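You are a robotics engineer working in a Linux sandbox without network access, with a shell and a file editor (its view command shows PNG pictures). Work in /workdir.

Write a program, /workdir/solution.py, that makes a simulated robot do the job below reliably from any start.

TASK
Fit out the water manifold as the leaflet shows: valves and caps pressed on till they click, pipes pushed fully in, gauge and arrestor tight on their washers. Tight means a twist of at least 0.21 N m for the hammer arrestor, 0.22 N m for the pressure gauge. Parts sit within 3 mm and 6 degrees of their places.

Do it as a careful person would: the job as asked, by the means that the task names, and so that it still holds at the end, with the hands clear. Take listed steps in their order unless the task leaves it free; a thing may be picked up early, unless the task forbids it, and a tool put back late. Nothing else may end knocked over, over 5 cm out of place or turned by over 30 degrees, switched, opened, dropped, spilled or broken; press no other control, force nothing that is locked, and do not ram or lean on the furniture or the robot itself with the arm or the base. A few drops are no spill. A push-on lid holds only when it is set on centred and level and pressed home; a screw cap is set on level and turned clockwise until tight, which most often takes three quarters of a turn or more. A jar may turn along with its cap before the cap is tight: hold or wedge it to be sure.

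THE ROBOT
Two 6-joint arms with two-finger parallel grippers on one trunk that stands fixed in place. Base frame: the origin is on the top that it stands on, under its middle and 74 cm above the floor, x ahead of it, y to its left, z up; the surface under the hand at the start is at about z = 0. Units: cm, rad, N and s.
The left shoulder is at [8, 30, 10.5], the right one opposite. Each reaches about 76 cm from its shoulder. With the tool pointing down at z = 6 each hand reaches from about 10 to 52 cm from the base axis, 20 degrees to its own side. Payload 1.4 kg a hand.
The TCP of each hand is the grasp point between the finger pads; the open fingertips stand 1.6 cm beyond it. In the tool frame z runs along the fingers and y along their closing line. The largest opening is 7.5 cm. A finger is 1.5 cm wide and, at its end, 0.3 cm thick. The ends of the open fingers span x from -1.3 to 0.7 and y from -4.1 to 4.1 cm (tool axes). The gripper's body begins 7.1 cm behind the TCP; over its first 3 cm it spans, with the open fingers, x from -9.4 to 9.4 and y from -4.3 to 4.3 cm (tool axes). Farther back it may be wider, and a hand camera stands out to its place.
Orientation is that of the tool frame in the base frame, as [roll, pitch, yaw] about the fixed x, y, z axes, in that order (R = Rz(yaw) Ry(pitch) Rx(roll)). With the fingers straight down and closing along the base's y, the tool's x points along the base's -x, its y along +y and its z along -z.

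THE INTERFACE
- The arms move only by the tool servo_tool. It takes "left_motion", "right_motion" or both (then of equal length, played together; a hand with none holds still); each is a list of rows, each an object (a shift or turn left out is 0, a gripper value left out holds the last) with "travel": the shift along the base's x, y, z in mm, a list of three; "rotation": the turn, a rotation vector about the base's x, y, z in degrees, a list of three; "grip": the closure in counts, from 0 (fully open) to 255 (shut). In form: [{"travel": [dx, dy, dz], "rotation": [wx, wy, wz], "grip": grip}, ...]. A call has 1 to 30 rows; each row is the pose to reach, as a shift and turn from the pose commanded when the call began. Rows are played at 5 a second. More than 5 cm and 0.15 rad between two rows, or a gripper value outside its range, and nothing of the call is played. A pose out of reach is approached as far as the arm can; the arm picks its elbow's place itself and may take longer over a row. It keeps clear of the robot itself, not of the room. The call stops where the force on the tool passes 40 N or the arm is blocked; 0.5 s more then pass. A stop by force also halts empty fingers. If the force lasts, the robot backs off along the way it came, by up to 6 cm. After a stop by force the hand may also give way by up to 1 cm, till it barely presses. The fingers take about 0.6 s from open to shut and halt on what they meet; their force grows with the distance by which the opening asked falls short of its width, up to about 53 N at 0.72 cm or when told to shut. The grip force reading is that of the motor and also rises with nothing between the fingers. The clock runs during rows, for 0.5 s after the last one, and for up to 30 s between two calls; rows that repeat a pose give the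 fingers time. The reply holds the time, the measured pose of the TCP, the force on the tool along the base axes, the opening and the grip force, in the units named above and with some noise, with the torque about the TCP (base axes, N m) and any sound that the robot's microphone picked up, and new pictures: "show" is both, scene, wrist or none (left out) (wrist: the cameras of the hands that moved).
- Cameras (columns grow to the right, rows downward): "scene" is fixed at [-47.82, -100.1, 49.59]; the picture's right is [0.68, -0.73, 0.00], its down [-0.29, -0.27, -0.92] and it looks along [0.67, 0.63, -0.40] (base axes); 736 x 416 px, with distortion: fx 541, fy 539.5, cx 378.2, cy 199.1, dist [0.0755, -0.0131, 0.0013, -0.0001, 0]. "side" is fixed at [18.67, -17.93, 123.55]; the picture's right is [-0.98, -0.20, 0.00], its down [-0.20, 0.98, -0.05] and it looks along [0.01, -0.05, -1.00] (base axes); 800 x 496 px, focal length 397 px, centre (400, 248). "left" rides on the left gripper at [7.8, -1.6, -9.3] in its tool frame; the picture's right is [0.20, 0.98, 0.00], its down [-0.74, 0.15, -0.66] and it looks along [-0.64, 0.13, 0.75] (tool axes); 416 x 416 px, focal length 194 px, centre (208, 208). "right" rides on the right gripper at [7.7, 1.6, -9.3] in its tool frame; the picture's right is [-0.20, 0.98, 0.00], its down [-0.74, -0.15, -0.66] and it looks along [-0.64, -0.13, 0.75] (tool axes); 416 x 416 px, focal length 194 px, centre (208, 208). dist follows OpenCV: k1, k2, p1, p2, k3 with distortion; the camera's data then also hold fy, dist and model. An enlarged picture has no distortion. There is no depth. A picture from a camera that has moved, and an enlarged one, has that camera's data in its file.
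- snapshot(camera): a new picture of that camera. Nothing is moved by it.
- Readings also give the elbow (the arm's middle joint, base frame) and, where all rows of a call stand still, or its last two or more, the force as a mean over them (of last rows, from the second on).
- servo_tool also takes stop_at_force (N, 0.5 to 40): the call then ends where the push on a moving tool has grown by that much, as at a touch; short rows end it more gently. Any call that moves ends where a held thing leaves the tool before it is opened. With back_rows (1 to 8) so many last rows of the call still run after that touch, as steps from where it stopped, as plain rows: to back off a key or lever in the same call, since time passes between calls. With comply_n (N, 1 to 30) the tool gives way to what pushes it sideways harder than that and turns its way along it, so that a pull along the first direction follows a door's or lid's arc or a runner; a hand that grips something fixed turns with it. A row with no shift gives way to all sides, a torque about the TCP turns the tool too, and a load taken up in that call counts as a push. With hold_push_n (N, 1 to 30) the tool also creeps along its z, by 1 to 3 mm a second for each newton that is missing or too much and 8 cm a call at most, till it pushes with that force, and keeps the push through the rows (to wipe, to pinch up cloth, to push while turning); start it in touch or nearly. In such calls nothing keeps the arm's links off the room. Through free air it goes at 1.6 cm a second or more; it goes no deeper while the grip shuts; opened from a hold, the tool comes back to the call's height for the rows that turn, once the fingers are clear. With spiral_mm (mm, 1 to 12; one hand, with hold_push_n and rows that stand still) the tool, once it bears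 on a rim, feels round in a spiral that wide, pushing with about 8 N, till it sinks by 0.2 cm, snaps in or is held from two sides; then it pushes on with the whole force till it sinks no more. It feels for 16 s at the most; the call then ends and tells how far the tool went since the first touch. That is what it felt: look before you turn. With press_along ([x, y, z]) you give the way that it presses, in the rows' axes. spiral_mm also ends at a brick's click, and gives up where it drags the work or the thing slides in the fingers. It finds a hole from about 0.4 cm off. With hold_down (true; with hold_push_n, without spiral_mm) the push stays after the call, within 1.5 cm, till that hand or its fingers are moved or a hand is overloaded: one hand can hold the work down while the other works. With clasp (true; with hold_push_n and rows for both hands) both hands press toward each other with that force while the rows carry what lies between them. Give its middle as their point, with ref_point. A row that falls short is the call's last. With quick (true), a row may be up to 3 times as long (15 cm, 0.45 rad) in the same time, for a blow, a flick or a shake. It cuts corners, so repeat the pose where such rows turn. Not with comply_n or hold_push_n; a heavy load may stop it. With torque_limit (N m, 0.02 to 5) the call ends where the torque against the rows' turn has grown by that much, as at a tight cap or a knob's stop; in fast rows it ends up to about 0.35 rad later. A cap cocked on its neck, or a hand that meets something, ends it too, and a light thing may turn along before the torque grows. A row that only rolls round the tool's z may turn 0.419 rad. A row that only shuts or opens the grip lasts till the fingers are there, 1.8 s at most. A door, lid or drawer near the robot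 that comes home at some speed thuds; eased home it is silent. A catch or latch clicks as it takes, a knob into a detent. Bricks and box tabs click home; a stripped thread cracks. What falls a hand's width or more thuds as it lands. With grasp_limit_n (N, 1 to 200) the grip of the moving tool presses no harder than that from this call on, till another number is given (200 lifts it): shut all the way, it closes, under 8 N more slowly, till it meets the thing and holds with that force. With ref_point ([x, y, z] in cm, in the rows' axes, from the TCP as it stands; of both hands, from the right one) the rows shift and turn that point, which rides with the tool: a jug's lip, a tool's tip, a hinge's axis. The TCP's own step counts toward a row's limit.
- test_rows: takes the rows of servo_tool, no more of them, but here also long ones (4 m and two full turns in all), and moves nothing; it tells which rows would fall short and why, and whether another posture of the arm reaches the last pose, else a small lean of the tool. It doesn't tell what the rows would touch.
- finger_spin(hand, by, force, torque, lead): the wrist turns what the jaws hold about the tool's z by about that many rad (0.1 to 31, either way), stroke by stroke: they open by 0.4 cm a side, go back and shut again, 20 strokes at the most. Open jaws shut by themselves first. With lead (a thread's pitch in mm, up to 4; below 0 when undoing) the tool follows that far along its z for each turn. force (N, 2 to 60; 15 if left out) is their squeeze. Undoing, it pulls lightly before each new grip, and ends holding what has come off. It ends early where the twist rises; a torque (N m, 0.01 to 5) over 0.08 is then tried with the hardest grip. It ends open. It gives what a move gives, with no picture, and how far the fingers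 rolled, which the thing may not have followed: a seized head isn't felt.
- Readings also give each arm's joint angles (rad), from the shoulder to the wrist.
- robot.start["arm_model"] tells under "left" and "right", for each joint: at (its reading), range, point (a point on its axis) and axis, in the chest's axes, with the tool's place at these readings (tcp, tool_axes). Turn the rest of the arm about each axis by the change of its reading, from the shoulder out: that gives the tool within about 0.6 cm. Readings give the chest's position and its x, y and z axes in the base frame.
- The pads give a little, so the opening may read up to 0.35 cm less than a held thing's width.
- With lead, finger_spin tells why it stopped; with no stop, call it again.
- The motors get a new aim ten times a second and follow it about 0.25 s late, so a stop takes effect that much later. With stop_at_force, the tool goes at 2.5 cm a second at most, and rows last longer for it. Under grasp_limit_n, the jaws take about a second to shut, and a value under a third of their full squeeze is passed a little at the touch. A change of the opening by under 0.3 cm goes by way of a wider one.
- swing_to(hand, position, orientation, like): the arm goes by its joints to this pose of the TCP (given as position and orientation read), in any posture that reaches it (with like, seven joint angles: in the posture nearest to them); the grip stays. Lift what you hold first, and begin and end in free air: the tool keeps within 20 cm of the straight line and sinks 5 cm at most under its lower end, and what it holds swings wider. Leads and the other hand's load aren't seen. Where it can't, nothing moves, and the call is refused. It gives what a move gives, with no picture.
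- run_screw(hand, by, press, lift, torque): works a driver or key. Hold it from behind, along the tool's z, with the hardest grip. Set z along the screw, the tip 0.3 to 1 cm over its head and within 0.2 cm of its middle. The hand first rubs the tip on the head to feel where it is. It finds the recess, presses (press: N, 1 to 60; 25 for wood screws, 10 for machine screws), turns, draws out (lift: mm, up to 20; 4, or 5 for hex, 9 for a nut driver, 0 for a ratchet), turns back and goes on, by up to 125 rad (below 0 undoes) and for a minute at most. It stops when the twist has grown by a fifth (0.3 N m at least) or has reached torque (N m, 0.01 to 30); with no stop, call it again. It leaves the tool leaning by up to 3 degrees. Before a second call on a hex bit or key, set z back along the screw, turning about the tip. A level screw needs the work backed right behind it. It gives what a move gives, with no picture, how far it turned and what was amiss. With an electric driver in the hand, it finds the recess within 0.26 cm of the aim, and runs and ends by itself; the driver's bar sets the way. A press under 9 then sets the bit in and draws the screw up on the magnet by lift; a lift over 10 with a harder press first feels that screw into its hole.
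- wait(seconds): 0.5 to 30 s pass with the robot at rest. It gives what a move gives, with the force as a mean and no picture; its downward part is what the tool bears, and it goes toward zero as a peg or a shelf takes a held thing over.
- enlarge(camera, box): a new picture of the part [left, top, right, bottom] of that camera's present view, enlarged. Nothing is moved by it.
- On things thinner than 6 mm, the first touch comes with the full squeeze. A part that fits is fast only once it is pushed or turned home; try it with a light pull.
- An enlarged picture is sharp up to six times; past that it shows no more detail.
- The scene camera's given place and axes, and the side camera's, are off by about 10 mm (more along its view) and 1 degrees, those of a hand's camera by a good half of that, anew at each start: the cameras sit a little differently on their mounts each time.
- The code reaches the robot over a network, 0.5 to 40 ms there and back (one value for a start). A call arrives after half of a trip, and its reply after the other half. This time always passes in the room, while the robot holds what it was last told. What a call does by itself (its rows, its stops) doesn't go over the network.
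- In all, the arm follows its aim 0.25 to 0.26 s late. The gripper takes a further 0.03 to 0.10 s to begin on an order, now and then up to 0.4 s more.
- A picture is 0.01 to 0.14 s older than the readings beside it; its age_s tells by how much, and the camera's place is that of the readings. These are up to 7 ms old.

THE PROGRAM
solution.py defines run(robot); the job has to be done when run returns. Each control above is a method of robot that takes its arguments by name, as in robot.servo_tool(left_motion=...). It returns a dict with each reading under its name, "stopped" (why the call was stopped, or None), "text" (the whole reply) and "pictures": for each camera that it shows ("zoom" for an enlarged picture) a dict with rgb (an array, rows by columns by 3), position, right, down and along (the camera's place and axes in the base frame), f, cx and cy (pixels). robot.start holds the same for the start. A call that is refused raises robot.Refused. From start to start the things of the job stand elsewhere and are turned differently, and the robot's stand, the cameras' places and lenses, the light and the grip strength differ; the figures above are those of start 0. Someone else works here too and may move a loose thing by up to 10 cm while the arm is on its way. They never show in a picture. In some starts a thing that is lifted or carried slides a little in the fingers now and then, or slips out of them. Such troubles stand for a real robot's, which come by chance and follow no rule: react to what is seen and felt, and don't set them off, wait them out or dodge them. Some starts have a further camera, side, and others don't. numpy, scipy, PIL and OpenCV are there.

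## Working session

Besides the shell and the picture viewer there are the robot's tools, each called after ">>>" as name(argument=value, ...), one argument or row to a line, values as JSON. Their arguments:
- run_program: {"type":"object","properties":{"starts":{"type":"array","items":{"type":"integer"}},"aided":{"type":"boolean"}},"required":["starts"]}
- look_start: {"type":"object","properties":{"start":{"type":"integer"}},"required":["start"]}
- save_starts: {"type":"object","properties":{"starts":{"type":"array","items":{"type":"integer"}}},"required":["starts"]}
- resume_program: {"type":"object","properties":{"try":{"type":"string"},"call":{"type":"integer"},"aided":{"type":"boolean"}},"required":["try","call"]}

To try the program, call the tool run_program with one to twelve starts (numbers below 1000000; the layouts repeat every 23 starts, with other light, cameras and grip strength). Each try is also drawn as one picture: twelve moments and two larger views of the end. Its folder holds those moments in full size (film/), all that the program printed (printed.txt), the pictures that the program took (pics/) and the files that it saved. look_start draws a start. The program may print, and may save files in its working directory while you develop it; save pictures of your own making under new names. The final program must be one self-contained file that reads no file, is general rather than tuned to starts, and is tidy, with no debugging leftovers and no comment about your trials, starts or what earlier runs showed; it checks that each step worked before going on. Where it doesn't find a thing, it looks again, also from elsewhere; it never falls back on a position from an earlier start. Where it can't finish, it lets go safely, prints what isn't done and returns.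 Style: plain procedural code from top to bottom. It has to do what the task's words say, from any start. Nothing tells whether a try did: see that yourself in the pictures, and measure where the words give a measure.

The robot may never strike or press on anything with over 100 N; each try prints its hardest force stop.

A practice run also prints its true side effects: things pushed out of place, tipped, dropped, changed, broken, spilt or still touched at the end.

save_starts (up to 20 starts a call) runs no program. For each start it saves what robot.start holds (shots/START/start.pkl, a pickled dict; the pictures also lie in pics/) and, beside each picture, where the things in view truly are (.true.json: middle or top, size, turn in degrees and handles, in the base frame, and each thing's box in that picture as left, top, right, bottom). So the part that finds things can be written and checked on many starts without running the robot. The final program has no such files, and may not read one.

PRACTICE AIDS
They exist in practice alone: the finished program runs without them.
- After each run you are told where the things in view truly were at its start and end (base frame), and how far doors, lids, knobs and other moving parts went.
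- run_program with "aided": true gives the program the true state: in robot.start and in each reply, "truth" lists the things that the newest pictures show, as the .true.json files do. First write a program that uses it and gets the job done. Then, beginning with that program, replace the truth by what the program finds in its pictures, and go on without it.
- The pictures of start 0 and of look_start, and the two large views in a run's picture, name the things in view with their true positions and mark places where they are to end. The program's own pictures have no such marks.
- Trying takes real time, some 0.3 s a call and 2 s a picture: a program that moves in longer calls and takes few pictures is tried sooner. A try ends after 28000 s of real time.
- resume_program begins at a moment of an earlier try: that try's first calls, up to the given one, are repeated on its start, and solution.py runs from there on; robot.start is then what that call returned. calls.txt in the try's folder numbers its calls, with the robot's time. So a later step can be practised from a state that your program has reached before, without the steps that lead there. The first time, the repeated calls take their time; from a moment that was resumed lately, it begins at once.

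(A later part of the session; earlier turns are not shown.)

```bash
cd /workdir && cat src/65_grasp.py
```

```text
# ---------------------------------------------------------------- choosing grasps

FLIP = np.array([SAME, turn(Y, np.pi)])
ROUND = all_round(Z, 24)
# The turns that leave a part looking the same.
ALIKE = {"washer": (FLIP[:, None] @ at(z=-0.25) @ ROUND).reshape(-1, 4, 4) + (at(z=0.25) - SAME),
         "pipe": (FLIP[:, None] @ ROUND).reshape(-1, 4, 4), "arrestor": ROUND, "gauge": ROUND, "cap": ROUND,
         "valve": SAME[None], "handle": all_round(Z, 2)}
# Where a part can be pinched: a frame whose y is the closing line, the width there, how far beyond
# the TCP that frame lies, and what it costs to fit the part when held so.
PINCHES = {
    "washer": [(at(z=0.25), 3.2, 1.0, 0), (at(z=0.25), 3.2, 1.42, 3)],
    "arrestor": [(at(z=3.9), 2.77, 0.0, 0), (at(z=4.4), 2.77, 0.5, 1), (at(z=7), 2.77, 0.3, 4)],
    "gauge": [(at(z=3.27), 5.16, 0.2, 0), (at(z=3.27), 5.16, 0.7, 1)],
    "cap": [(at(z=1.7), 2.52, 0.3, 0), (at(z=1.5), 2.52, 0.6, 1), (at(z=2.3), 2.52, 0.9, 8)],
    "valve": [(at(z=z) @ turn(Z, yaw * QUARTER), 2.8, depth, cost)
              for z, yaws, depth, cost in ((3.6, (1, 3), 0.2, 0), (4.4, (1, 3), 0.4, 2), (1.4, (0, 2), 0.4, 9))
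              for yaw in yaws] + [(at(z=6.65) @ yaw, 0.8, 0.95, np.inf) for yaw in all_round(Z, 8)]
             + [(OUTLET @ at(z=2.75) @ roll, 2.4, 0.6, np.inf) for roll in ROUND],
    "pipe": [(at(z=z), 1.6, 0.95, cost) for z, cost in ((2.2, 0), (1, 1), (0, 2), (3.5, 3), (-0.8, 4))],
    "handle": [(at(z=1.05), 1.6, 0.8, 0), (at(z=1.05) @ turn(Z, QUARTER), 4.0, 0.8, 3),
               (at(1.2, 0, 1.05), 1.6, 0.9, np.inf), (at(z=0.9) @ turn(Z, QUARTER), 4.0, 1.1, np.inf)],
}
# The turns in which a part can be set down on the table on its way.
RESTS = {"washer": [SAME], "arrestor": [SAME, turn(Y, 1.6)], "gauge": [SAME, turn(Y, 1.15)],
         "cap": [SAME, turn(Y, QUARTER)], "valve": [SAME, turn(Y, QUARTER), turn(Y, -QUARTER)],
         "pipe": [turn(Y, QUARTER)], "handle": [SAME, turn(X, QUARTER)]}
# The hand cannot lean enough to roll these over fully, so it may leave them tipped by this much, to settle.
TIPS = {"gauge": [turn(Y, 0.8)], "cap": [turn(Y, 0.45)], "handle": [turn(X, -0.36), turn(X, 0.36)]}
HAND_CORNERS = np.array([(0.5, 0, 1.55, 1), (-0.5, 0, 1.55, 1), (-10, 0, -6, 1), (10.5, 0, -9, 1)]).T
SPARE = 1.8


def resting(kind, pose, level=0.0):
    """The pose raised or lowered till the part's lowest point is at that level."""
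    return at(z=level - apply(pose, SHAPES[kind]["points"])[:, Z].min()) @ pose


def grasps(arm, kind):
    """The ways to hold a part, each with the tool's pose on it and the opening with which the fingers come."""
    if kind in arm["grasps"]:
        return arm["grasps"][kind]
    found = arm["grasps"][kind] = []
    leans = np.radians(np.arange(-180, 180, 5 if kind in ("washer", "pipe", "handle") else 10))
    for (frame, width, depth, cost), lean in itertools.product(PINCHES[kind], leans):
        pose = frame @ turn(Y, np.pi + lean) @ at(z=-depth)
        if clearance(moved(pose, hand_balls(arm, width + 0.4)), [{"kind": kind, "pose": SAME}]) > 0.1:
            slant = abs(lean) - 1.3 if kind == "pipe" else lean
            fits = abs(slant) < (1.1 if kind == "washer" else 0.9)
            found.append({"arm": arm, "pose": pose, "width": width, "depth": depth, "spare": SPARE,
                          "cost": cost + 10 * slant ** 2 if fits else np.inf})
            if kind == "handle":
                found.append(dict(found[-1], spare=3.4, cost=np.inf))
    return found


def free_spots(job, part):
    """Bare places on the table that are handy for the one arm, for the other and for both.

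    The strip in line with the manifold is left out: the racks there look just like the table.
    """
    across = np.r_[np.arange(-23, -14, 2.0), np.arange(2, 17, 2.0)]
    spots = np.array(list(itertools.product(across, np.arange(-45, 46, 3.0), [1.0], [0.0])))
    things = around(job, job["arms"][0], part)
    room = np.array([clearance(spot[None], things, 9.0) for spot in spots])
    distances = np.array([norm(spots[:, :2] - arm["stand"][:2, 3], axis=1) for arm in job["arms"]])
    reach, cramped, chosen = abs(distances - 32), (room < 4.5) | (distances.min(0) < 20), []
    for awkward in (*reach, reach.max(0), reach.max(0)):
        taken = [norm(spots - spot, axis=1) < 8 for spot in chosen]
        best = np.argmax(room - (awkward / 7) ** 2 - 99 * np.any([cramped, *taken], axis=0))
        chosen.append(spots[best])
    return [at(*spot[:2]) for spot in chosen]


def way_out(tool):
    """The steepest way up that keeps both open fingers off what lies between them."""
    return unit(UP - tool[:3, Y] * tool[Z, Y])


def crowding(job, part, place, grasp, joints, slack=0.0):
    """What it costs that the hand, coming down to this grasp and shutting, is close to things or cannot see past them."""
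    arm, things = grasp["arm"], around(job, grasp["arm"], part)
    balls, folded = arm_balls(arm, joints, grasp["width"] + grasp["spare"]), elbow_room(arm, joints)
    if headroom(balls) < -0.12 - 2 * slack or folded < -slack:
        return np.inf
    out = way_out(place @ grasp["pose"])
    # A washer falls the last of its way, so the shut fingers stay higher with it.
    shut = moved(at(z=0.7 * (part["kind"] == "washer")) @ place @ grasp["pose"], hand_balls(arm, grasp["width"] - 0.2))
    balls = np.vstack([shut, balls, moved(at(*2 * out), balls), moved(at(*5 * out), balls)])
    rooms = np.array([clearance(balls, [thing], 1.0) for thing in things])
    above = eased(arm, at(*4.5 * out) @ tool_at(arm, joints[-1]))
    if rooms.min() < -0.1 - slack or leeway(above) < -0.02 or not permitted(job, arm, [above, *joints[::-1]]):
        return np.inf
    eye, points = (place @ grasp["pose"] @ arm["camera"])[:3, 3], apply(place, SHAPES[part["kind"]]["edges"][:40, :3])
    unseen = sum(hidden_by(thing, eye, points, 0.3).mean() for thing in things)
    skimming = headroom(balls[balls[:, 3] > 2]) < 1.8
    return (8 * ((1 - rooms) ** 2).sum() + 100 * (0.1 - rooms).clip(0).sum() + 12 * max(1.2 - folded, 0)
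            + 20 * unseen ** 2 + 5 * skimming)


def reachable(job, kind, places, fitting, ways):
    """The pairs of a place and a grasp that one arm can take: their numbers, the cost, the posture there and one on the way."""
    arm, poses = ways[0]["arm"], np.array([grasp["pose"] for grasp in ways])
    widths, spares = np.array([(grasp["width"], grasp["spare"]) for grasp in ways]).T
    upward = np.einsum("pi,gij->pgj", places[:, Z], poses)
    slope = abs(upward[..., Y])
    steepest = np.where(fitting, 0.8, 0.1 if kind == "pipe" else 0.98)[:, None]
    lowest = (upward @ HAND_CORNERS).min(2) - (slope - 0.1).clip(0) * (widths + spares) / 2
    place, way = np.nonzero((slope < steepest) & (upward[..., Z] < -0.2) & (lowest > -0.1))
    tools, fitting = places[place] @ poses[way], fitting[place]
    before = tools.copy()
    before[:, :3, 3] += np.where(fitting[:, None], (FITS[kind][1] + 0.7) * places[place, :3, Z], 2.5 * UP)
    joints, backed = joints_for(arm, tools), joints_for(arm, before)
    slack = np.minimum(leeway(joints), leeway(backed) + 0.03)
    cost = 30 * (0.25 - slack).clip(0) ** 2 + 4 * (1 + tools[:, Z, Z]) + 10 * slope[place, way]
    cost += 4 * (widths[way] < 1) + spares[way] - SPARE + 0.1 * abs(joints[:, 5]) + outstretched(joints)
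    if kind in THREADED:
        cost += fitting * 40 / (0.1 + np.bincount(way, fitting & (slack > 0.04))[way])
    for tool in job["setbacks"]:
        cost += 6 * np.exp(-((tools - tool) ** 2 @ [3, 3, 3, 0.05]).sum(1))
    return np.c_[place, way, cost, joints, backed][slack > 0.04]


def least_of(values, groups, count):
    least = np.full(count, np.inf)
    np.minimum.at(least, groups, values)
    return least


def plan(job, part, goal, stopovers=(), later=None, tips=()):
    """The first move on the cheapest way to take a part to its goal, perhaps by way of the stopovers; or None.

    A stage is a pose of the part, and a hold is one grasp of it at one stage. Given the job as it will
    stand later, the part has to wait for that at a stopover.
    """
    kind = part["kind"]
    stages, ways, holds = [part["pose"], goal, *stopovers], [], []
    poses = [(pose, k, False) for k, pose in enumerate(stages)]
    poses += [(resting(kind, pose @ tip), k, True) for pose, k, _ in poses[2:] for tip in tips]
    places, stage_of, tipped = map(np.array, zip(*[(pose @ alike, k, tip) for pose, k, tip in poses
                                                   for alike in ALIKE[kind] if k != 1 or alike[Z, Z] > 0]))
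    for arm in job["arms"]:
        holds.append(reachable(job, kind, places, stage_of == 1, grasps(arm, kind)))
        holds[-1][:, 1] += len(ways)
        ways += grasps(arm, kind)
    holds = np.vstack(holds)
    place, way, cost = holds[:, 0].astype(int), holds[:, 1].astype(int), holds[:, 2]
    stage, fitting_cost, checked = stage_of[place], np.array([grasp["cost"] for grasp in ways])[way], set()
    unsettled = np.where(tipped[place], np.inf, 0)
    for _ in range(1000):
        puts = [np.where(stage == 1, cost + fitting_cost, np.inf)]
        takes = [cost + unsettled + least_of(puts[0], way, len(ways))[way]]
        for _ in range(3 if len(stopovers) else 0):
            puts.append(np.where(stage > 1, cost + 6 + least_of(takes[-1], stage, len(stages))[stage], np.inf))
            takes.append(cost + unsettled + least_of(puts[-1], way, len(ways))[way])
        totals = [np.min(take[stage == 0], initial=np.inf) for take in takes]
        if later:
            totals[0] = np.inf
        if min(totals) == np.inf:
            break
        steps, here = [], 0
        for level in range(np.argmin(totals), -1, -1):
            steps.append(np.argmin(np.where(stage == here, takes[level], np.inf)))
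            steps.append(np.argmin(np.where(way == way[steps[-1]], puts[level], np.inf)))
            here = stage[steps[-1]]
        if checked.issuperset(steps):
            log("plan", kind, len(holds), len(checked), np.array(totals), ways[way[steps[0]]]["arm"]["name"], ways[way[steps[0]]]["width"], cost[steps], holds[steps[:2], 3:9].ravel())  #D
            return dict(ways[way[steps[0]]], part=part, start=places[place[steps[0]]], end=places[place[steps[1]]],
                        rest=stages[stage[steps[1]]], final=len(steps) == 2, total=min(totals))
        for k in set(steps) - checked:
            postures = holds[k, 3:].reshape(2, 6)[:1 + (stage[k] == 1)]
            cost[k] += crowding(later if later and stage[k] else job, part, places[place[k]], ways[way[k]], postures)
            checked.add(k)
    return None


def total(move):
    return move["total"] if move else np.inf


def stopovers_for(job, part):
    """The poses in which a part can be set down on its way."""
    kind, things = part["kind"], around(job, job["arms"][0], part)
    places = [resting(kind, spot @ yaw @ rest) for spot in free_spots(job, part) for rest in RESTS[kind]
              for yaw in all_round(Z, 1 if len(ALIKE[kind]) > 2 and rest[Z, Z] > 0.9 else 8)]
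    balls = np.c_[SHAPES[kind]["edges"][:60, :3], np.ones(60)]
    return [place for place in places if clearance(moved(place, balls), things) > 0]


def next_move(job, parts, goal):
    """Which of these parts to take, and how: straight to the goal or, if that is awkward, to a better place first."""
    moves = [None]
    for part in parts:
        part["pose"] = resting(part["kind"], part["pose"], max(heights(part).min(), 0))
        moves.append(plan(job, part, goal))
    if min(map(total, moves)) > 16:
        moves += [plan(job, part, goal, stopovers_for(job, part)) for part in parts]
    if min(map(total, moves)) > 60:
        moves += [plan(job, part, goal, stopovers_for(job, part), tips=TIPS[part["kind"]])
                  for part in parts if part["kind"] in TIPS and part["pose"][Z, Z] < 0.3]
    return min(moves, key=total)
```

```bash
cd /workdir && cat src/90_job.py
```

```text
# ---------------------------------------------------------------- the job

# The leaflet's steps in their order: the kind of part, its colour and its place along the manifold.
VALVES = [("red", STUBS[0]), ("red", STUBS[2]), ("blue", STUBS[3]), ("blue", STUBS[4])]
STEPS = ([("washer", "", BOSS_Y), ("washer", "", -BOSS_Y), ("arrestor", "", BOSS_Y), ("gauge", "", -BOSS_Y),
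          ("cap", "", STUBS[1]), ("cap", "", STUBS[5])] + [("valve", "", y) for _, y in VALVES]
         + [(kind, colour, y) for kind in ("pipe", "handle") for colour, y in VALVES])


def handy_arm(job, point):
    return min(job["arms"], key=lambda arm: abs(norm(arm["stand"][:3, 3] - point) - 35))


def find_hole(job, part):
    """Look at a cap or a handle that may have rolled over from two sides, to learn which way its hole faces."""
    kind, arm = part["kind"], handy_arm(job, middle(part))
    rolls = at(*SHAPES[kind]["middle"]) @ HOLES[kind][0] @ at(*-SHAPES[kind]["middle"])
    across, signs = min((part["pose"] @ rolls)[:, :3, Z], key=lambda axis: abs(axis[Z])), np.zeros(len(rolls))
    for x, y, _ in (across, -across):
        if face(job, arm, middle(part), 18, 0.85, np.arctan2(y, x)) and check_place(job, arm, part):
            view = photograph(arm, middle(part), span(part))
            screens = hand_in(view) + [MANIFOLD] + standing_in(job, view, part)
            signs += [hole_sign(view, kind, part["pose"] @ roll, screens) for roll in rolls]
            log("HOLE", kind, view["id"], signs)  #D
    part.update(pose=part["pose"] @ rolls[np.argmax(signs)], unsure=False)


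def peer(job, wanted, point):
    """Look round a point from several sides till the wanted parts are known, however they lie."""
    arm = handy_arm(job, point)
    for heading in (0.0, np.pi, QUARTER):
        if not all_known(job, wanted) and face(job, arm, point * [1, 1, 0], 24, 0.35, heading):
            look_round(job, arm)
            if not all_known(job, wanted):
                look_round(job, arm, tumbled=wanted[0][0])


def search(job, wanted, near):
    """Seek a missing part where it was last known, then all over the table, then at stray patches of its colour."""
    peer(job, wanted, near)
    job["hints"], visited = [], [near]
    sweep(job, wanted, 0.25)
    for paint, point in sorted(job["hints"], key=lambda hint: norm(hint[1] - near)):
        kind, colour = wanted[0]
        if kind in KINDS[paint] and colour in ("", paint) and min(norm(visited - point, axis=1)) > 10 > len(visited):
            visited.append(point)
            peer(job, wanted, point)


def goal_of(job, number):
    """The pose in which a step's part is to sit."""
    kind, _, y = STEPS[number]
    seat = at(y=y) @ (FITS["valve"][0] if kind in ("pipe", "handle") else SAME)
    for valve in job["parts"]:
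        if valve["fitted"] and valve["kind"] == "valve" and abs(valve["pose"][Y, 3] - y) < 1:
            seat = valve["pose"]
    return seat @ FITS[kind][0]


def foreseen(job, first, last):
    """The job as it will stand once these steps are done too."""
    return dict(job, parts=job["parts"] + [{"kind": STEPS[k][0], "pose": goal_of(job, k)} for k in range(first, last)])


def last_turn(part):
    return max(k for k, step in enumerate(STEPS) if step[:2] == (part["kind"], part["colour"]))


def parking_move(job, number, part):
    """A move that sets a part aside, to a place from which it can be taken when its turn comes."""
    later = foreseen(job, number, last_turn(part))
    return plan(job, part, goal_of(job, last_turn(part)), stopovers_for(later, part), later)


def bystanders(job, number, points, distance):
    """The loose parts for later steps that lie near these points."""
    return [part for part in job["parts"] if not part["fitted"] and last_turn(part) > number
            and min(norm(points - middle(part), axis=1)) < distance]


def clearing_move(job, number, chosen):
    """A move that saves a later part from being boxed in by this step, if one is needed."""
    soon = foreseen(job, number, number + 1)
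    for part in bystanders(job, number, [middle(soon["parts"][-1])], 20):
        if_left = 0 if part is chosen else total(next_move(soon, [part], goal_of(job, last_turn(part))))
        move = parking_move(job, number, part) if if_left > 14 else None
        if total(move) + 2 < if_left:
            log("CLEAR", part["kind"], middle(part), if_left, total(move))  #D
            return move
    return None


def unblocking_move(job, number, awkward):
    """A move that takes another part out of this step's way, if that makes the step much less awkward."""
    wanted, goal = loose(job, *STEPS[number][:2]), goal_of(job, number)
    for part in bystanders(job, number, [goal[:3, 3], *map(middle, wanted)], 16):
        without = dict(job)
        forget(without, part)
        if_gone = total(next_move(without, loose(without, *STEPS[number][:2]), goal))
        move = parking_move(job, number, part) if if_gone + 5 < awkward else None
        if total(move) < awkward + 6:
            log("CLEAR unblock", part["kind"], middle(part), awkward, if_gone, total(move))  #D
            return move
    return None


def choose_move(job, number, tidy):
    """The next move toward a step, or None. It may be one that tidies another part away first."""
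    wanted = loose(job, *STEPS[number][:2])
    move = next_move(job, wanted, goal_of(job, number))
    if tidy and wanted and total(move) > 14:
        move = unblocking_move(job, number, total(move)) or move
    if tidy and move and move["final"]:
        move = clearing_move(job, number, move["part"]) or move
    return move


def make_move(job, move):
    """Take a part up and fit it or set it down. The hand is empty afterwards."""
    arm, part = move["arm"], move["part"]
    log("MOVE", part["kind"], arm["name"], move["width"], move["total"], move["final"], middle(part), part["pose"][Z, :3], joints_for(arm, move["start"] @ move["pose"]))  #D
    try:
        if not (take_hold(job, part, move) and lift(job, arm)):
            job["setbacks"].append(move["start"] @ move["pose"])
            part["spread"] = np.minimum(part["spread"] + TUMBLED / 12, TUMBLED)
        elif move["final"]:
            part["fitted"] = mount(job, move)
        elif set_down(job, arm, move["end"]):
            part["pose"] = move["rest"]
        else:
            job["setbacks"].append(move["end"] @ move["pose"])
    except job["mishaps"] as mishap:
        log("ERROR mishap", __import__("traceback").format_exc())  #D
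        print(f"A move with the {part['kind']} broke off: {mishap}")
        job["setbacks"].append(move["start"] @ move["pose"])
    if arm["load"]:
        put_aside(job, arm)
        part["unsure"] = True


def do_step(job, number):
    """Fit one part, taking it up anew as often as it gets away. Tells whether it sits in its place."""
    kind, colour, y = STEPS[number]
    wanted = [step[:2] for step in STEPS[number:] if step[:2] == (kind, colour)]
    near, searches = np.array([-12.0, y, 0.0]), 0
    for attempt in range(24):
        log("STEP", number, kind, colour, y)  #D
        mark("job", (job, number))  #D
        for part in job["parts"]:
            if part["kind"] in HOLES and part["unsure"]:
                find_hole(job, part)
        move = choose_move(job, number, attempt < 10)
        if move is None:
            searches += 1
            if searches > 2:
                break
            for part in loose(job, kind, colour):
                near = middle(part)
                forget(job, part)
            search(job, wanted + wanted[:searches - 1], near)
            continue
        part = move["part"]
        known = [(part["kind"], part["colour"])] * len(loose(job, part["kind"], part["colour"]))
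        make_move(job, move)
        if part["fitted"]:
            return True
        near = middle(part)
        if part.get("lost") or not check_place(job, move["arm"], part):
            job["fallen"] |= {part["kind"]} if "held" in part else set()
            forget(job, part)
            search(job, known, near)
        elif move["final"] and kind != "washer" and started(part, move["end"]):
            break
    return False


def new_job(robot):
    return {"arms": [new_arm(robot, "right"), new_arm(robot, "left")], "fixtures": [MANIFOLD], "parts": [],
            "setbacks": [], "hints": [], "fallen": set(), "mishaps": (robot.Refused, ValueError, cv2.error)}


def run(robot):
    job, done = new_job(robot), 0
    try:
        if get_bearings(job):
            sweep(job, [step[:2] for step in STEPS])
            while done < len(STEPS) and do_step(job, done):
                done += 1
    except job["mishaps"] as mishap:
        log("ERROR mishap", __import__("traceback").format_exc())  #D
        print(f"The job broke off: {mishap}")
    if all(arm["fixes"] for arm in job["arms"]):
        travel(job, job["arms"][0], job["arms"][0]["berth"])
    if done < len(STEPS):
        print("Not fitted:", ", ".join(f"{colour} {kind}".strip() for kind, colour, _ in STEPS[done:]))
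```

```bash
cd /workdir && cat src/60_plan.py src/78_handle.py
```

```text
# ---------------------------------------------------------------- keeping clear of things

def beads(one, other, radius):
    """A row of balls (x, y, z, radius) between two points."""
    count = int(norm(np.subtract(other, one)) / max(radius, 0.5)) + 2
    return np.linspace((*one, radius), (*other, radius), count)


def moved(pose, balls):
    return np.c_[apply(pose, balls[:, :3]), balls[:, 3]]


def finger_balls():
    rows = []
    for z in (1.45, 1.0, 0.5, 0, -0.6, -1.3, -2.1, -3, -4, -5, -6.2):
        radius = np.interp(-z, (-1.45, 1.37, 5.2, 6.2), (0.15, 0.4, 1.25, 1.5))
        back = np.interp(-z, (-1.45, 1.37, 6.2), (-1.0, -3.2, -9.4))
        rows.append(beads((back + radius, radius, z), (0.75 - radius, radius, z), radius))
    return np.vstack(rows)


FINGER_BALLS = finger_balls()
HAND_BALLS = np.vstack([beads((x, -3.2, -8.7), (x, 3.2, -8.7), 2.2) for x in (-7.8, -5.5, -3.2, -0.9)]
                       + [beads((-4.4, 0, -12), (-4.4, 0, -19), 3.8), beads((-2, 0, -14), (8, 0, -12), 1.8)])
LINK_BALLS = {1: beads((0, 0, 15), (0, 0, 26.4), 4.6), 2: beads((-6, 0, 2), (-6, 0, 24.5), 4.8),
              3: np.vstack([beads((0, 0, 0), (-4.5, 0, 4.8), 4.2), beads((0, 0, 7.4), (-4.8, 0, 7.4), 4.1)])}


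def hand_balls(arm, width):
    finger = FINGER_BALLS + (0, width / 2, 0, 0)
    return np.vstack([finger, finger * (1, -1, 1, 1), HAND_BALLS, (8.5, -1.6 * arm["side"], -10.4, 2.3)])


def arm_balls(arm, path, width, load=None):
    """The balls that the arm, its hand and its load fill along a joint path."""
    hand = hand_balls(arm, width)
    if load:
        points = apply(load["held"], SHAPES[load["kind"]]["edges"][:60, :3])
        hand = np.vstack([hand, np.c_[points, np.full(len(points), 0.05)]])
    path = np.atleast_2d(path)
    frames, stand = chain(true_joints(arm, path)), arm["pedestal"]
    return np.vstack([moved(tool, hand) for tool in tool_at(arm, path)]
                     + [moved(stand @ frame, balls) for link, balls in LINK_BALLS.items() for frame in frames[link]])


def clearance(balls, things, enough=2.0):
    """The least distance from the balls to the things, if that is under enough."""
    least = enough
    for thing in things:
        model = SHAPES[thing["kind"]]
        local = moved(inv(thing["pose"]), balls)
        outside = np.maximum(model["low"] - local[:, :3], local[:, :3] - model["high"]).max(1)
        local = local[outside - local[:, 3] < least]
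        for piece in model["pieces"] if len(local) else ():
            beyond = abs(apply(inv(piece["frame"]), local[:, :3])) - piece["half"]
            flat = beyond[:, :2] + piece["corner"]
            both = np.c_[norm(flat.clip(0), axis=1) + flat.max(1).clip(max=0) - piece["corner"], beyond[:, Z]]
            least = min(least, (norm(both.clip(0), axis=1) + both.max(1).clip(max=0) - local[:, 3]).min())
    return least


def headroom(balls):
    return (balls[:, Z] - balls[:, 3]).min()


def body(job, arm):
    """The robot's own pieces that an arm can meet while the other arm is parked."""
    base = np.mean([(each["pedestal"] @ inv(each["foot"]))[:3, 3] for each in job["arms"]], axis=0)
    pieces = [("mast", at(*base - arm["pedestal"][:3, 3]) @ arm["pedestal"])]
    for each in job["arms"]:
        pieces.append(("foot", each["pedestal"]))
        if each is not arm:
            frames = each["pedestal"] @ chain(each["berth"])
            pieces += [("parked upper arm", frames[1]), ("parked forearm", frames[2]), ("parked hand", frames[-1])]
    return [{"kind": kind, "pose": pose} for kind, pose in pieces]


def around(job, arm, *but):
    """All that an arm can meet, except its own load and the things named."""
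    left_out = [id(thing) for thing in (*but, arm["load"])]
    return [thing for thing in job["fixtures"] + job["parts"] if id(thing) not in left_out] + body(job, arm)


def permitted(job, arm, path):
    """Whether the robot would take these postures with its other arm parked. It is asked where they come near its body."""
    if min(clearance(arm_balls(arm, path, 7.5), body(job, arm), 4), elbow_room(arm, path) + 2) >= 4:
        return True
    alone = all(other is arm or parked(other) for other in job["arms"])
    question, answers = tuple(np.round(np.ravel(path) / 0.02)), arm["objections"]
    if question not in answers:
        answers[question] = objection(arm, path)
    if "other arm" in answers[question] and not alone:
        del answers[question]
    return not answers.get(question)


def free_room(job, arm, path, floor=0.0):
    balls = arm_balls(arm, path, arm["width"], arm["load"])
    return min(clearance(balls, around(job, arm)), headroom(balls) - floor, elbow_room(arm, path) + 1.5)


def find_route(job, arm, goal):
    """A joint path to the goal that passes well over everything, or None."""
    start = arm["joints"]
    ends = [min(free_room(job, arm, end), 2.0) - 0.15 for end in (start, goal)]

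    def clear(one, other, room, floor=0.0):
        count = int(abs(other - one) @ (35, 25, 15, 12, 12, 6)) + 3
        return (leeway(other) > -0.05 and free_room(job, arm, np.linspace(one, other, count), floor) >= room
                and permitted(job, arm, np.linspace(one, other, min(count, 20))[1:]))

    def perches(end, room):
        raised = [eased(arm, at(z=rise) @ tool_at(arm, end), 1.4) for rise in (3, 6, 10, 15, 23)]
        folded = [np.r_[end[0], -0.5, 1.6, 1.0, 0.0, end[5]], np.r_[end[0], 0.0, 1.2, 0.8, 0.0, end[5]]]
        return [end] + [perch for perch in raised + folded if leeway(perch) > 0 and clear(end, perch, room)]

    routes = [[one, other] for one, other in itertools.product(perches(start, ends[0]), perches(goal, ends[1]))]
    routes.sort(key=lambda route: row_count([start, *route, goal]).sum())
    far = norm(gap(tool_at(arm, start), tool_at(arm, goal))[3:5]) > 5
    for room, floor in ((1.85, 8.0 * far), (min(ends), 0.0)):
        for one, other in routes:
            if clear(one, other, room, floor):
                return [one, other, goal]
    return None


def travel(job, arm, goal):
    """Take an arm to a posture, once the other arm is parked. Tells whether it got there."""
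    return (all(other is arm or parked(other) or go(job, other, other["berth"]) for other in job["arms"])
            and go(job, arm, goal))


def outstretched(joints):
    """What it costs that the arm is nearly straight or swung far round."""
    return 8 * (1 - joints[:, 2]).clip(0) + 8 * (abs(joints[:, 0]) - 1.8).clip(0)


def viewpoints(job, arm, point, distance, slant=0.2, heading=None):
    """Free postures from which the camera sees a point past the fingers, the handiest first."""
    bearing, lean, roll, far = (grid.ravel() for grid in np.meshgrid(
        np.arange(24) * np.pi / 12, np.arange(0.1, 1.2, 0.17), np.arange(16) * np.pi / 8, (1.0, 1.35)))
    eyes = at(*point) @ turn(Z, bearing) @ turn(Y, np.pi - lean) @ turn(Z, roll)
    eyes[:, :3, 3] -= eyes[:, :3, Z] * distance * far[:, None]
    joints = joints_for(arm, eyes @ turn(X, -0.45) @ inv(arm["camera"]))
    cost = 4 * abs(lean - slant) + 3 * far + 0.5 * norm(joints - arm["joints"], axis=1) + outstretched(joints)
    if heading is not None:
        cost -= 2 * np.cos(bearing - heading)
    usable = np.flatnonzero(leeway(joints) > 0.04)
    return (joints[k] for k in usable[np.argsort(cost[usable])][:150] if free_room(job, arm, joints[k]) >= 2)


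def face(job, arm, point, distance, slant=0.2, heading=None):
    """Bring the camera to bear on a point."""
    choices = itertools.islice(viewpoints(job, arm, point, distance, slant, heading), 5)
    return any(travel(job, arm, joints) for joints in choices)


def elbow_room(arm, path):
    """The least distance of the hand from its own upper arm along a joint path."""
    frames = chain(true_joints(arm, np.atleast_2d(path)))
    balls = np.vstack([moved(pose, hand_balls(arm, 7.5)) for pose in inv(frames[1]) @ frames[-1]])
    return clearance(balls, [{"kind": "upper arm", "pose": SAME}])


def tucked(arm, swing):
    """The drawn-in posture, swung toward the robot's middle; the camera sees the table close by."""
    return np.array([-arm["side"] * swing, -0.3, 1.87, 1.48, 0.0, 0.0])


def craned(arm, swing):
    """The raised posture, from which the camera sees the table farther out."""
    return np.array([-arm["side"] * swing, 0.05, 1.26, 1.48, 0.0, 0.0])


def parked(arm):
    return abs(arm["joints"] - arm["berth"]).max() < 0.2


def go(job, arm, goal):
    """Take an arm to a posture round all that is in the way. Tells whether it got there."""
    for _ in range(2):
        regain(arm)
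        route = find_route(job, arm, goal) if leeway(goal) > -0.02 and permitted(job, arm, [goal]) else None
        log(" travel", arm["name"], goal, route and row_count([arm["joints"], *route]))  #D
        if route is None:
            break
        if follow(arm, route, 0.8 if arm["load"] else 1.0):
            return True
        if arm["load"] and not holding(arm):
            break
    log("ERROR travel")  #D
    regain(arm)
    return False


# ---------------------------------------------------------------- picking up and setting down

IN_HAND = np.array([0.03, 0.15, 0.06, 0.35, 0.06, 0.35])


def check_place(job, arm, part, steady=False):
    """Look closely at a part and correct its pose. Tells whether it is there.

    A steady part has just been measured, and is taken to have moved only where the picture plainly shows it.
    """
    view = photograph(arm, middle(part), span(part))
    painted, spread = paints_about(job, arm, view, part), part["spread"]
    sights = [(view, part["kind"], SAME, hand_in(view) + [MANIFOLD] + standing_in(job, view, part))]
    shifted, fits = dict(part), []
    place_by_colour(view, painted, shifted)
    for guess, share, favour in [(part, 1, 1), (shifted, 1, 1)] + [(part, 1 / 6, 1.25)] * steady:
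        if (abs(middle(guess) - middle(part)) < 6 * spread[3:]).all():
            pose, score, _ = fit(sights, guess["pose"], share * spread, CLOSELY, middle(guess))
            pose = unspun(part["kind"], pose, part["pose"])
            agreement = colour_match(view, painted, dict(part, pose=pose))[0]
            log("    guess", view["id"], score, agreement, gap(part["pose"], pose)[3:])  #D
            if agreement >= 0 and score > (0.12 if agreement > 0.8 else 0.22):
                fits.append((pose, favour * score))
    log(" check_place", part["kind"], view["id"], *([best_of(fits)[1], gap(part["pose"], best_of(fits)[0]) * ([57.3] * 3 + [1] * 3), best_of(fits)[0][:3, 3]] if fits else ["NO"]))  #D
    mark("fit%04d" % view["id"], (view["eye"], part["kind"], best_of(fits)[0] if fits else part["pose"]))  #D
    if fits:
        part["pose"] = best_of(fits)[0]
    return bool(fits)


def holding(arm):
    return arm["load"] is not None and arm["width"] > 0.25


def check_hold(job, arm, free=True):
    """Measure how the part sits between the fingers, where it may have slid. Tells whether it is there.

    A part that is not free is partly hidden by what it touches, so the last measurement then counts for more.
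    """
    if not holding(arm):
        log("LOST")  #D
        return False
    part, tool = arm["load"], tool_now(arm)
    part["pose"] = tool @ part["held"]
    view = photograph(arm, middle(part), span(part))
    others = [dict(thing, pose=inv(tool) @ thing["pose"]) for thing in [MANIFOLD] + standing_in(job, view, part)]
    view["eye"] = arm["camera"]
    sights, pivot = [(view, part["kind"], SAME, hand_in(view) + others)], np.zeros(3)
    before, share, favour = (part["gripped"], 0.3, 1.25) if free else (part["held"], 0.08, 1.6)
    held, score, _ = best_of(fit(sights, before, share * IN_HAND, CLOSELY[skip:], pivot) for skip in (0, 2))
    fits = [fit(sights, part["held"], IN_HAND, CLOSELY, pivot)]
    for enough, shifts, depths in ((0.42, (-0.5, 0, 0.5), (-0.4, 0.6)), (0.35, (-1.2, 0, 1.2), (0, 1.3))):
        if max(score, best_of(fits)[1]) < enough:
            fits += [fit(sights, at(x, 0, z) @ turn(Y, swing) @ part["held"], IN_HAND, CLOSELY, pivot, 250)
                     for x, z, swing in itertools.product(shifts, depths, np.multiply(shifts, 0.55))]
    if arm["width"] < 1:
        fits += [fit(sights, part["held"] @ turn(Z, spin), IN_HAND.clip(0.1), CLOSELY, pivot, 250)
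                 for spin in np.linspace(-0.8, 0.8, 7)]
    slid, better, _ = best_of(fits)
    first = score  #D
    if better > favour * score:
        held, score = slid, better
        part["gripped"] = unspun(part["kind"], slid, part["held"])
    held = unspun(part["kind"], held, part["held"])
    log(" check_hold", part["kind"], view["id"], first, better, "SLID" if score == better else "", gap(part["held"], held) * ([57.3] * 3 + [1] * 3), held[:3, 3], arm["width"])  #D
    mark("fit%04d" % view["id"], (view["eye"], part["kind"], held))  #D
    mark("hold%04d" % view["id"], (dict(part), others))  #D
    if score < 0.2:
        return False
    part["held"], part["pose"] = held, tool @ held
    return True


def drawn_off(part, tool, spare):
    """The tool drawn back from a part till its TCP is about that far clear of it."""
    return at(*way_out(tool) * max(heights(part).max() + spare - tool[Z, 3], 1)) @ tool


def close_in(job, arm, part, grasp, short):
    """Lower the open fingers round a part, to that much short of a grasp, till the picture shows it between them."""
    lead, allowed = np.zeros(3), np.array([0.25, 0.3, 0.2 if np.ptp(heights(part)) < 2 or arm["width"] < 3 else 0.35])
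    short = short * way_out(part["pose"] @ grasp)
    for attempt in range(4):
        tool = at(*lead + short) @ part["pose"] @ grasp
        if attempt:
            slide(arm, drawn_off(part, tool_now(arm), 2.5))
        path = line(arm, drawn_off(part, tool, 1.8), tool)
        if not (len(path) and follow(arm, path, 0.3, False) and check_place(job, arm, part, True)):
            return False
        miss = gap(part["pose"] @ grasp, tool_now(arm))[3:] - short
        log(" close_in", miss @ tool_now(arm)[:3, :3], arm["force"])  #D
        if (abs(miss @ tool_now(arm)[:3, :3]) < allowed * (1 + attempt / 3)).all():
            return True
        lead = (lead - 0.7 * miss).clip(-0.5, 0.5) * (norm(miss) < 1)
    return False


def touch_down(arm, tool, short):
    """Feel the last of the way down to a grasp. A finger that lands on something tries a little to either side."""
    for aside in (0.0, 0.25, -0.25):
        if aside:
            slide(arm, at(z=short + 0.3) @ tool @ at(y=aside), 0.3, False)
        press(arm, at(z=-0.2) @ tool @ at(y=aside), tool_now(arm)[:3, 3], -1.5 * UP)
        log(" touch", gap(tool, tool_now(arm))[3:], arm["force"])  #D
        if tool_now(arm)[Z, 3] < tool[Z, 3] + 0.5:
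            break


def let_go(arm):
    """Take the strain off the arm, open the fingers and lift them clear of the part."""
    part = arm["load"]
    part.update(pose=tool_now(arm) @ part["held"], lost=not holding(arm))
    arm["load"] = None
    relax(arm)
    set_jaws(arm, arm["width"] + SPARE)
    slide(arm, drawn_off(part, tool_now(arm), 3.2))


def set_down(job, arm, place):
    """Stand the held part on the table. Tells whether it came down on it; if not, the hand keeps it."""
    part = arm["load"]
    if not (travel(job, arm, eased(arm, at(z=3) @ place @ inv(part["held"]))) and check_hold(job, arm)):
        return False
    tool = place @ inv(part["held"])
    slide(arm, at(z=0.3) @ tool, 0.25, False)
    press(arm, at(z=-0.15) @ tool, tool[:3, 3], -1.5 * UP)
    log("DOWN", place[:3, 3], gap(tool, tool_now(arm)))  #D
    if tool_now(arm)[Z, 3] > tool[Z, 3] + 0.6:
        slide(arm, at(z=3) @ tool)
        return False
    let_go(arm)
    part.update(pose=place, spread=ON_A_TOP)
    return True


def put_aside(job, arm):
    """Get rid of a part that cannot be fitted as it is held, as gently as the room allows."""
    part = arm["load"]
    kind = part["kind"]
    log("ASIDE")  #D
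    if holding(arm):
        lies = sorted(LIES[kind], key=lambda lie: -((lie @ ALIKE[kind])[:, Z, :3] @ part["pose"][Z, :3]).max())
        lie = max(lies[0] @ ALIKE[kind], key=lambda pose: pose[Z, :3] @ part["pose"][Z, :3])
        places = np.array([resting(kind, spot @ yaw @ lie) for spot in free_spots(job, part) for yaw in ROUND])
        joints = joints_for(arm, at(z=1) @ places @ inv(part["held"]))
        handy = (k for k in np.argsort(-leeway(joints)) if leeway(joints[k]) > 0 and free_room(job, arm, joints[k]) > 0.7)
        if any(set_down(job, arm, places[k]) for k in itertools.islice(handy, 2)):
            return
    if holding(arm):
        spot = min(free_spots(job, part), key=lambda spot: abs(norm(gap(arm["stand"], spot)[3:]) - 30))
        tools = spot @ at(z=10) @ ROUND @ turn(Y, np.pi)
        joints = joints_for(arm, tools)
        travel(job, arm, joints[np.argmax(leeway(joints))])
        part["pose"] = tool_now(arm) @ part["held"]
        slide(arm, at(z=0.3 - min(heights(part).min(), tool_now(arm)[Z, 3] - 1.6)) @ tool_now(arm), 0.25, False)
    let_go(arm)


def take_hold(job, part, move):
    """Shut the fingers on a part where it lies. Tells whether they have it."""
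    arm, grasp = move["arm"], move["pose"]
    part["pose"], tool = move["start"], move["start"] @ grasp
    if not travel(job, arm, eased(arm, drawn_off(part, tool, 3.2))):
        return False
    set_jaws(arm, 7.5)
    look_round(job, arm, part)
    if not check_place(job, arm, part):
        forget(job, part)
        look_round(job, arm)
        return False
    joints = joints_for(arm, part["pose"] @ grasp)
    if (norm(gap(tool, part["pose"] @ grasp) * [4, 4, 4, 1, 1, 1]) > 1.5 or leeway(joints) < -0.03
            or crowding(job, part, part["pose"], move, [joints], 0.4) == np.inf):
        return False
    set_jaws(arm, move["width"] + move["spare"])
    flanked = part["kind"] == "pipe" or move["width"] < 1
    short = 0.9 if part["kind"] == "pipe" else 0.45 * (flanked or move["depth"] > 1.2)
    if not close_in(job, arm, part, grasp, short):
        slide(arm, drawn_off(part, tool_now(arm), 3.2))
        return False
    if flanked:
        # Narrowed fingers come down on top of a rack's ribs or a valve's nut, and so cannot pinch them.
        set_jaws(arm, move["width"] + 0.3)
    if short:
        touch_down(arm, part["pose"] @ grasp, short)
    held = inv(tool_now(arm)) @ part["pose"]
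    set_jaws(arm, 0)
    part["held"] = part["gripped"] = at(y=-(held @ grasp)[Y, 3]) @ held
    arm["load"] = part
    log(" shut", arm["width"])  #D
    if abs(arm["width"] + 0.1 - move["width"]) > 0.4:
        let_go(arm)
    return holding(arm)


def lift(job, arm):
    """Raise the part that was just gripped. Tells whether it came along without sliding far; if not, it is put back."""
    part, tool = arm["load"], tool_now(arm)
    before = part["held"]
    if slide(arm, at(z=3.5) @ tool) and check_hold(job, arm):
        if norm((part["held"] @ inv(before))[:3, 3]) < 0.6:
            return True
        tool = tool @ before @ inv(part["held"])
    if holding(arm):
        slide(arm, tool, 0.3, False)
    let_go(arm)
    return False
```

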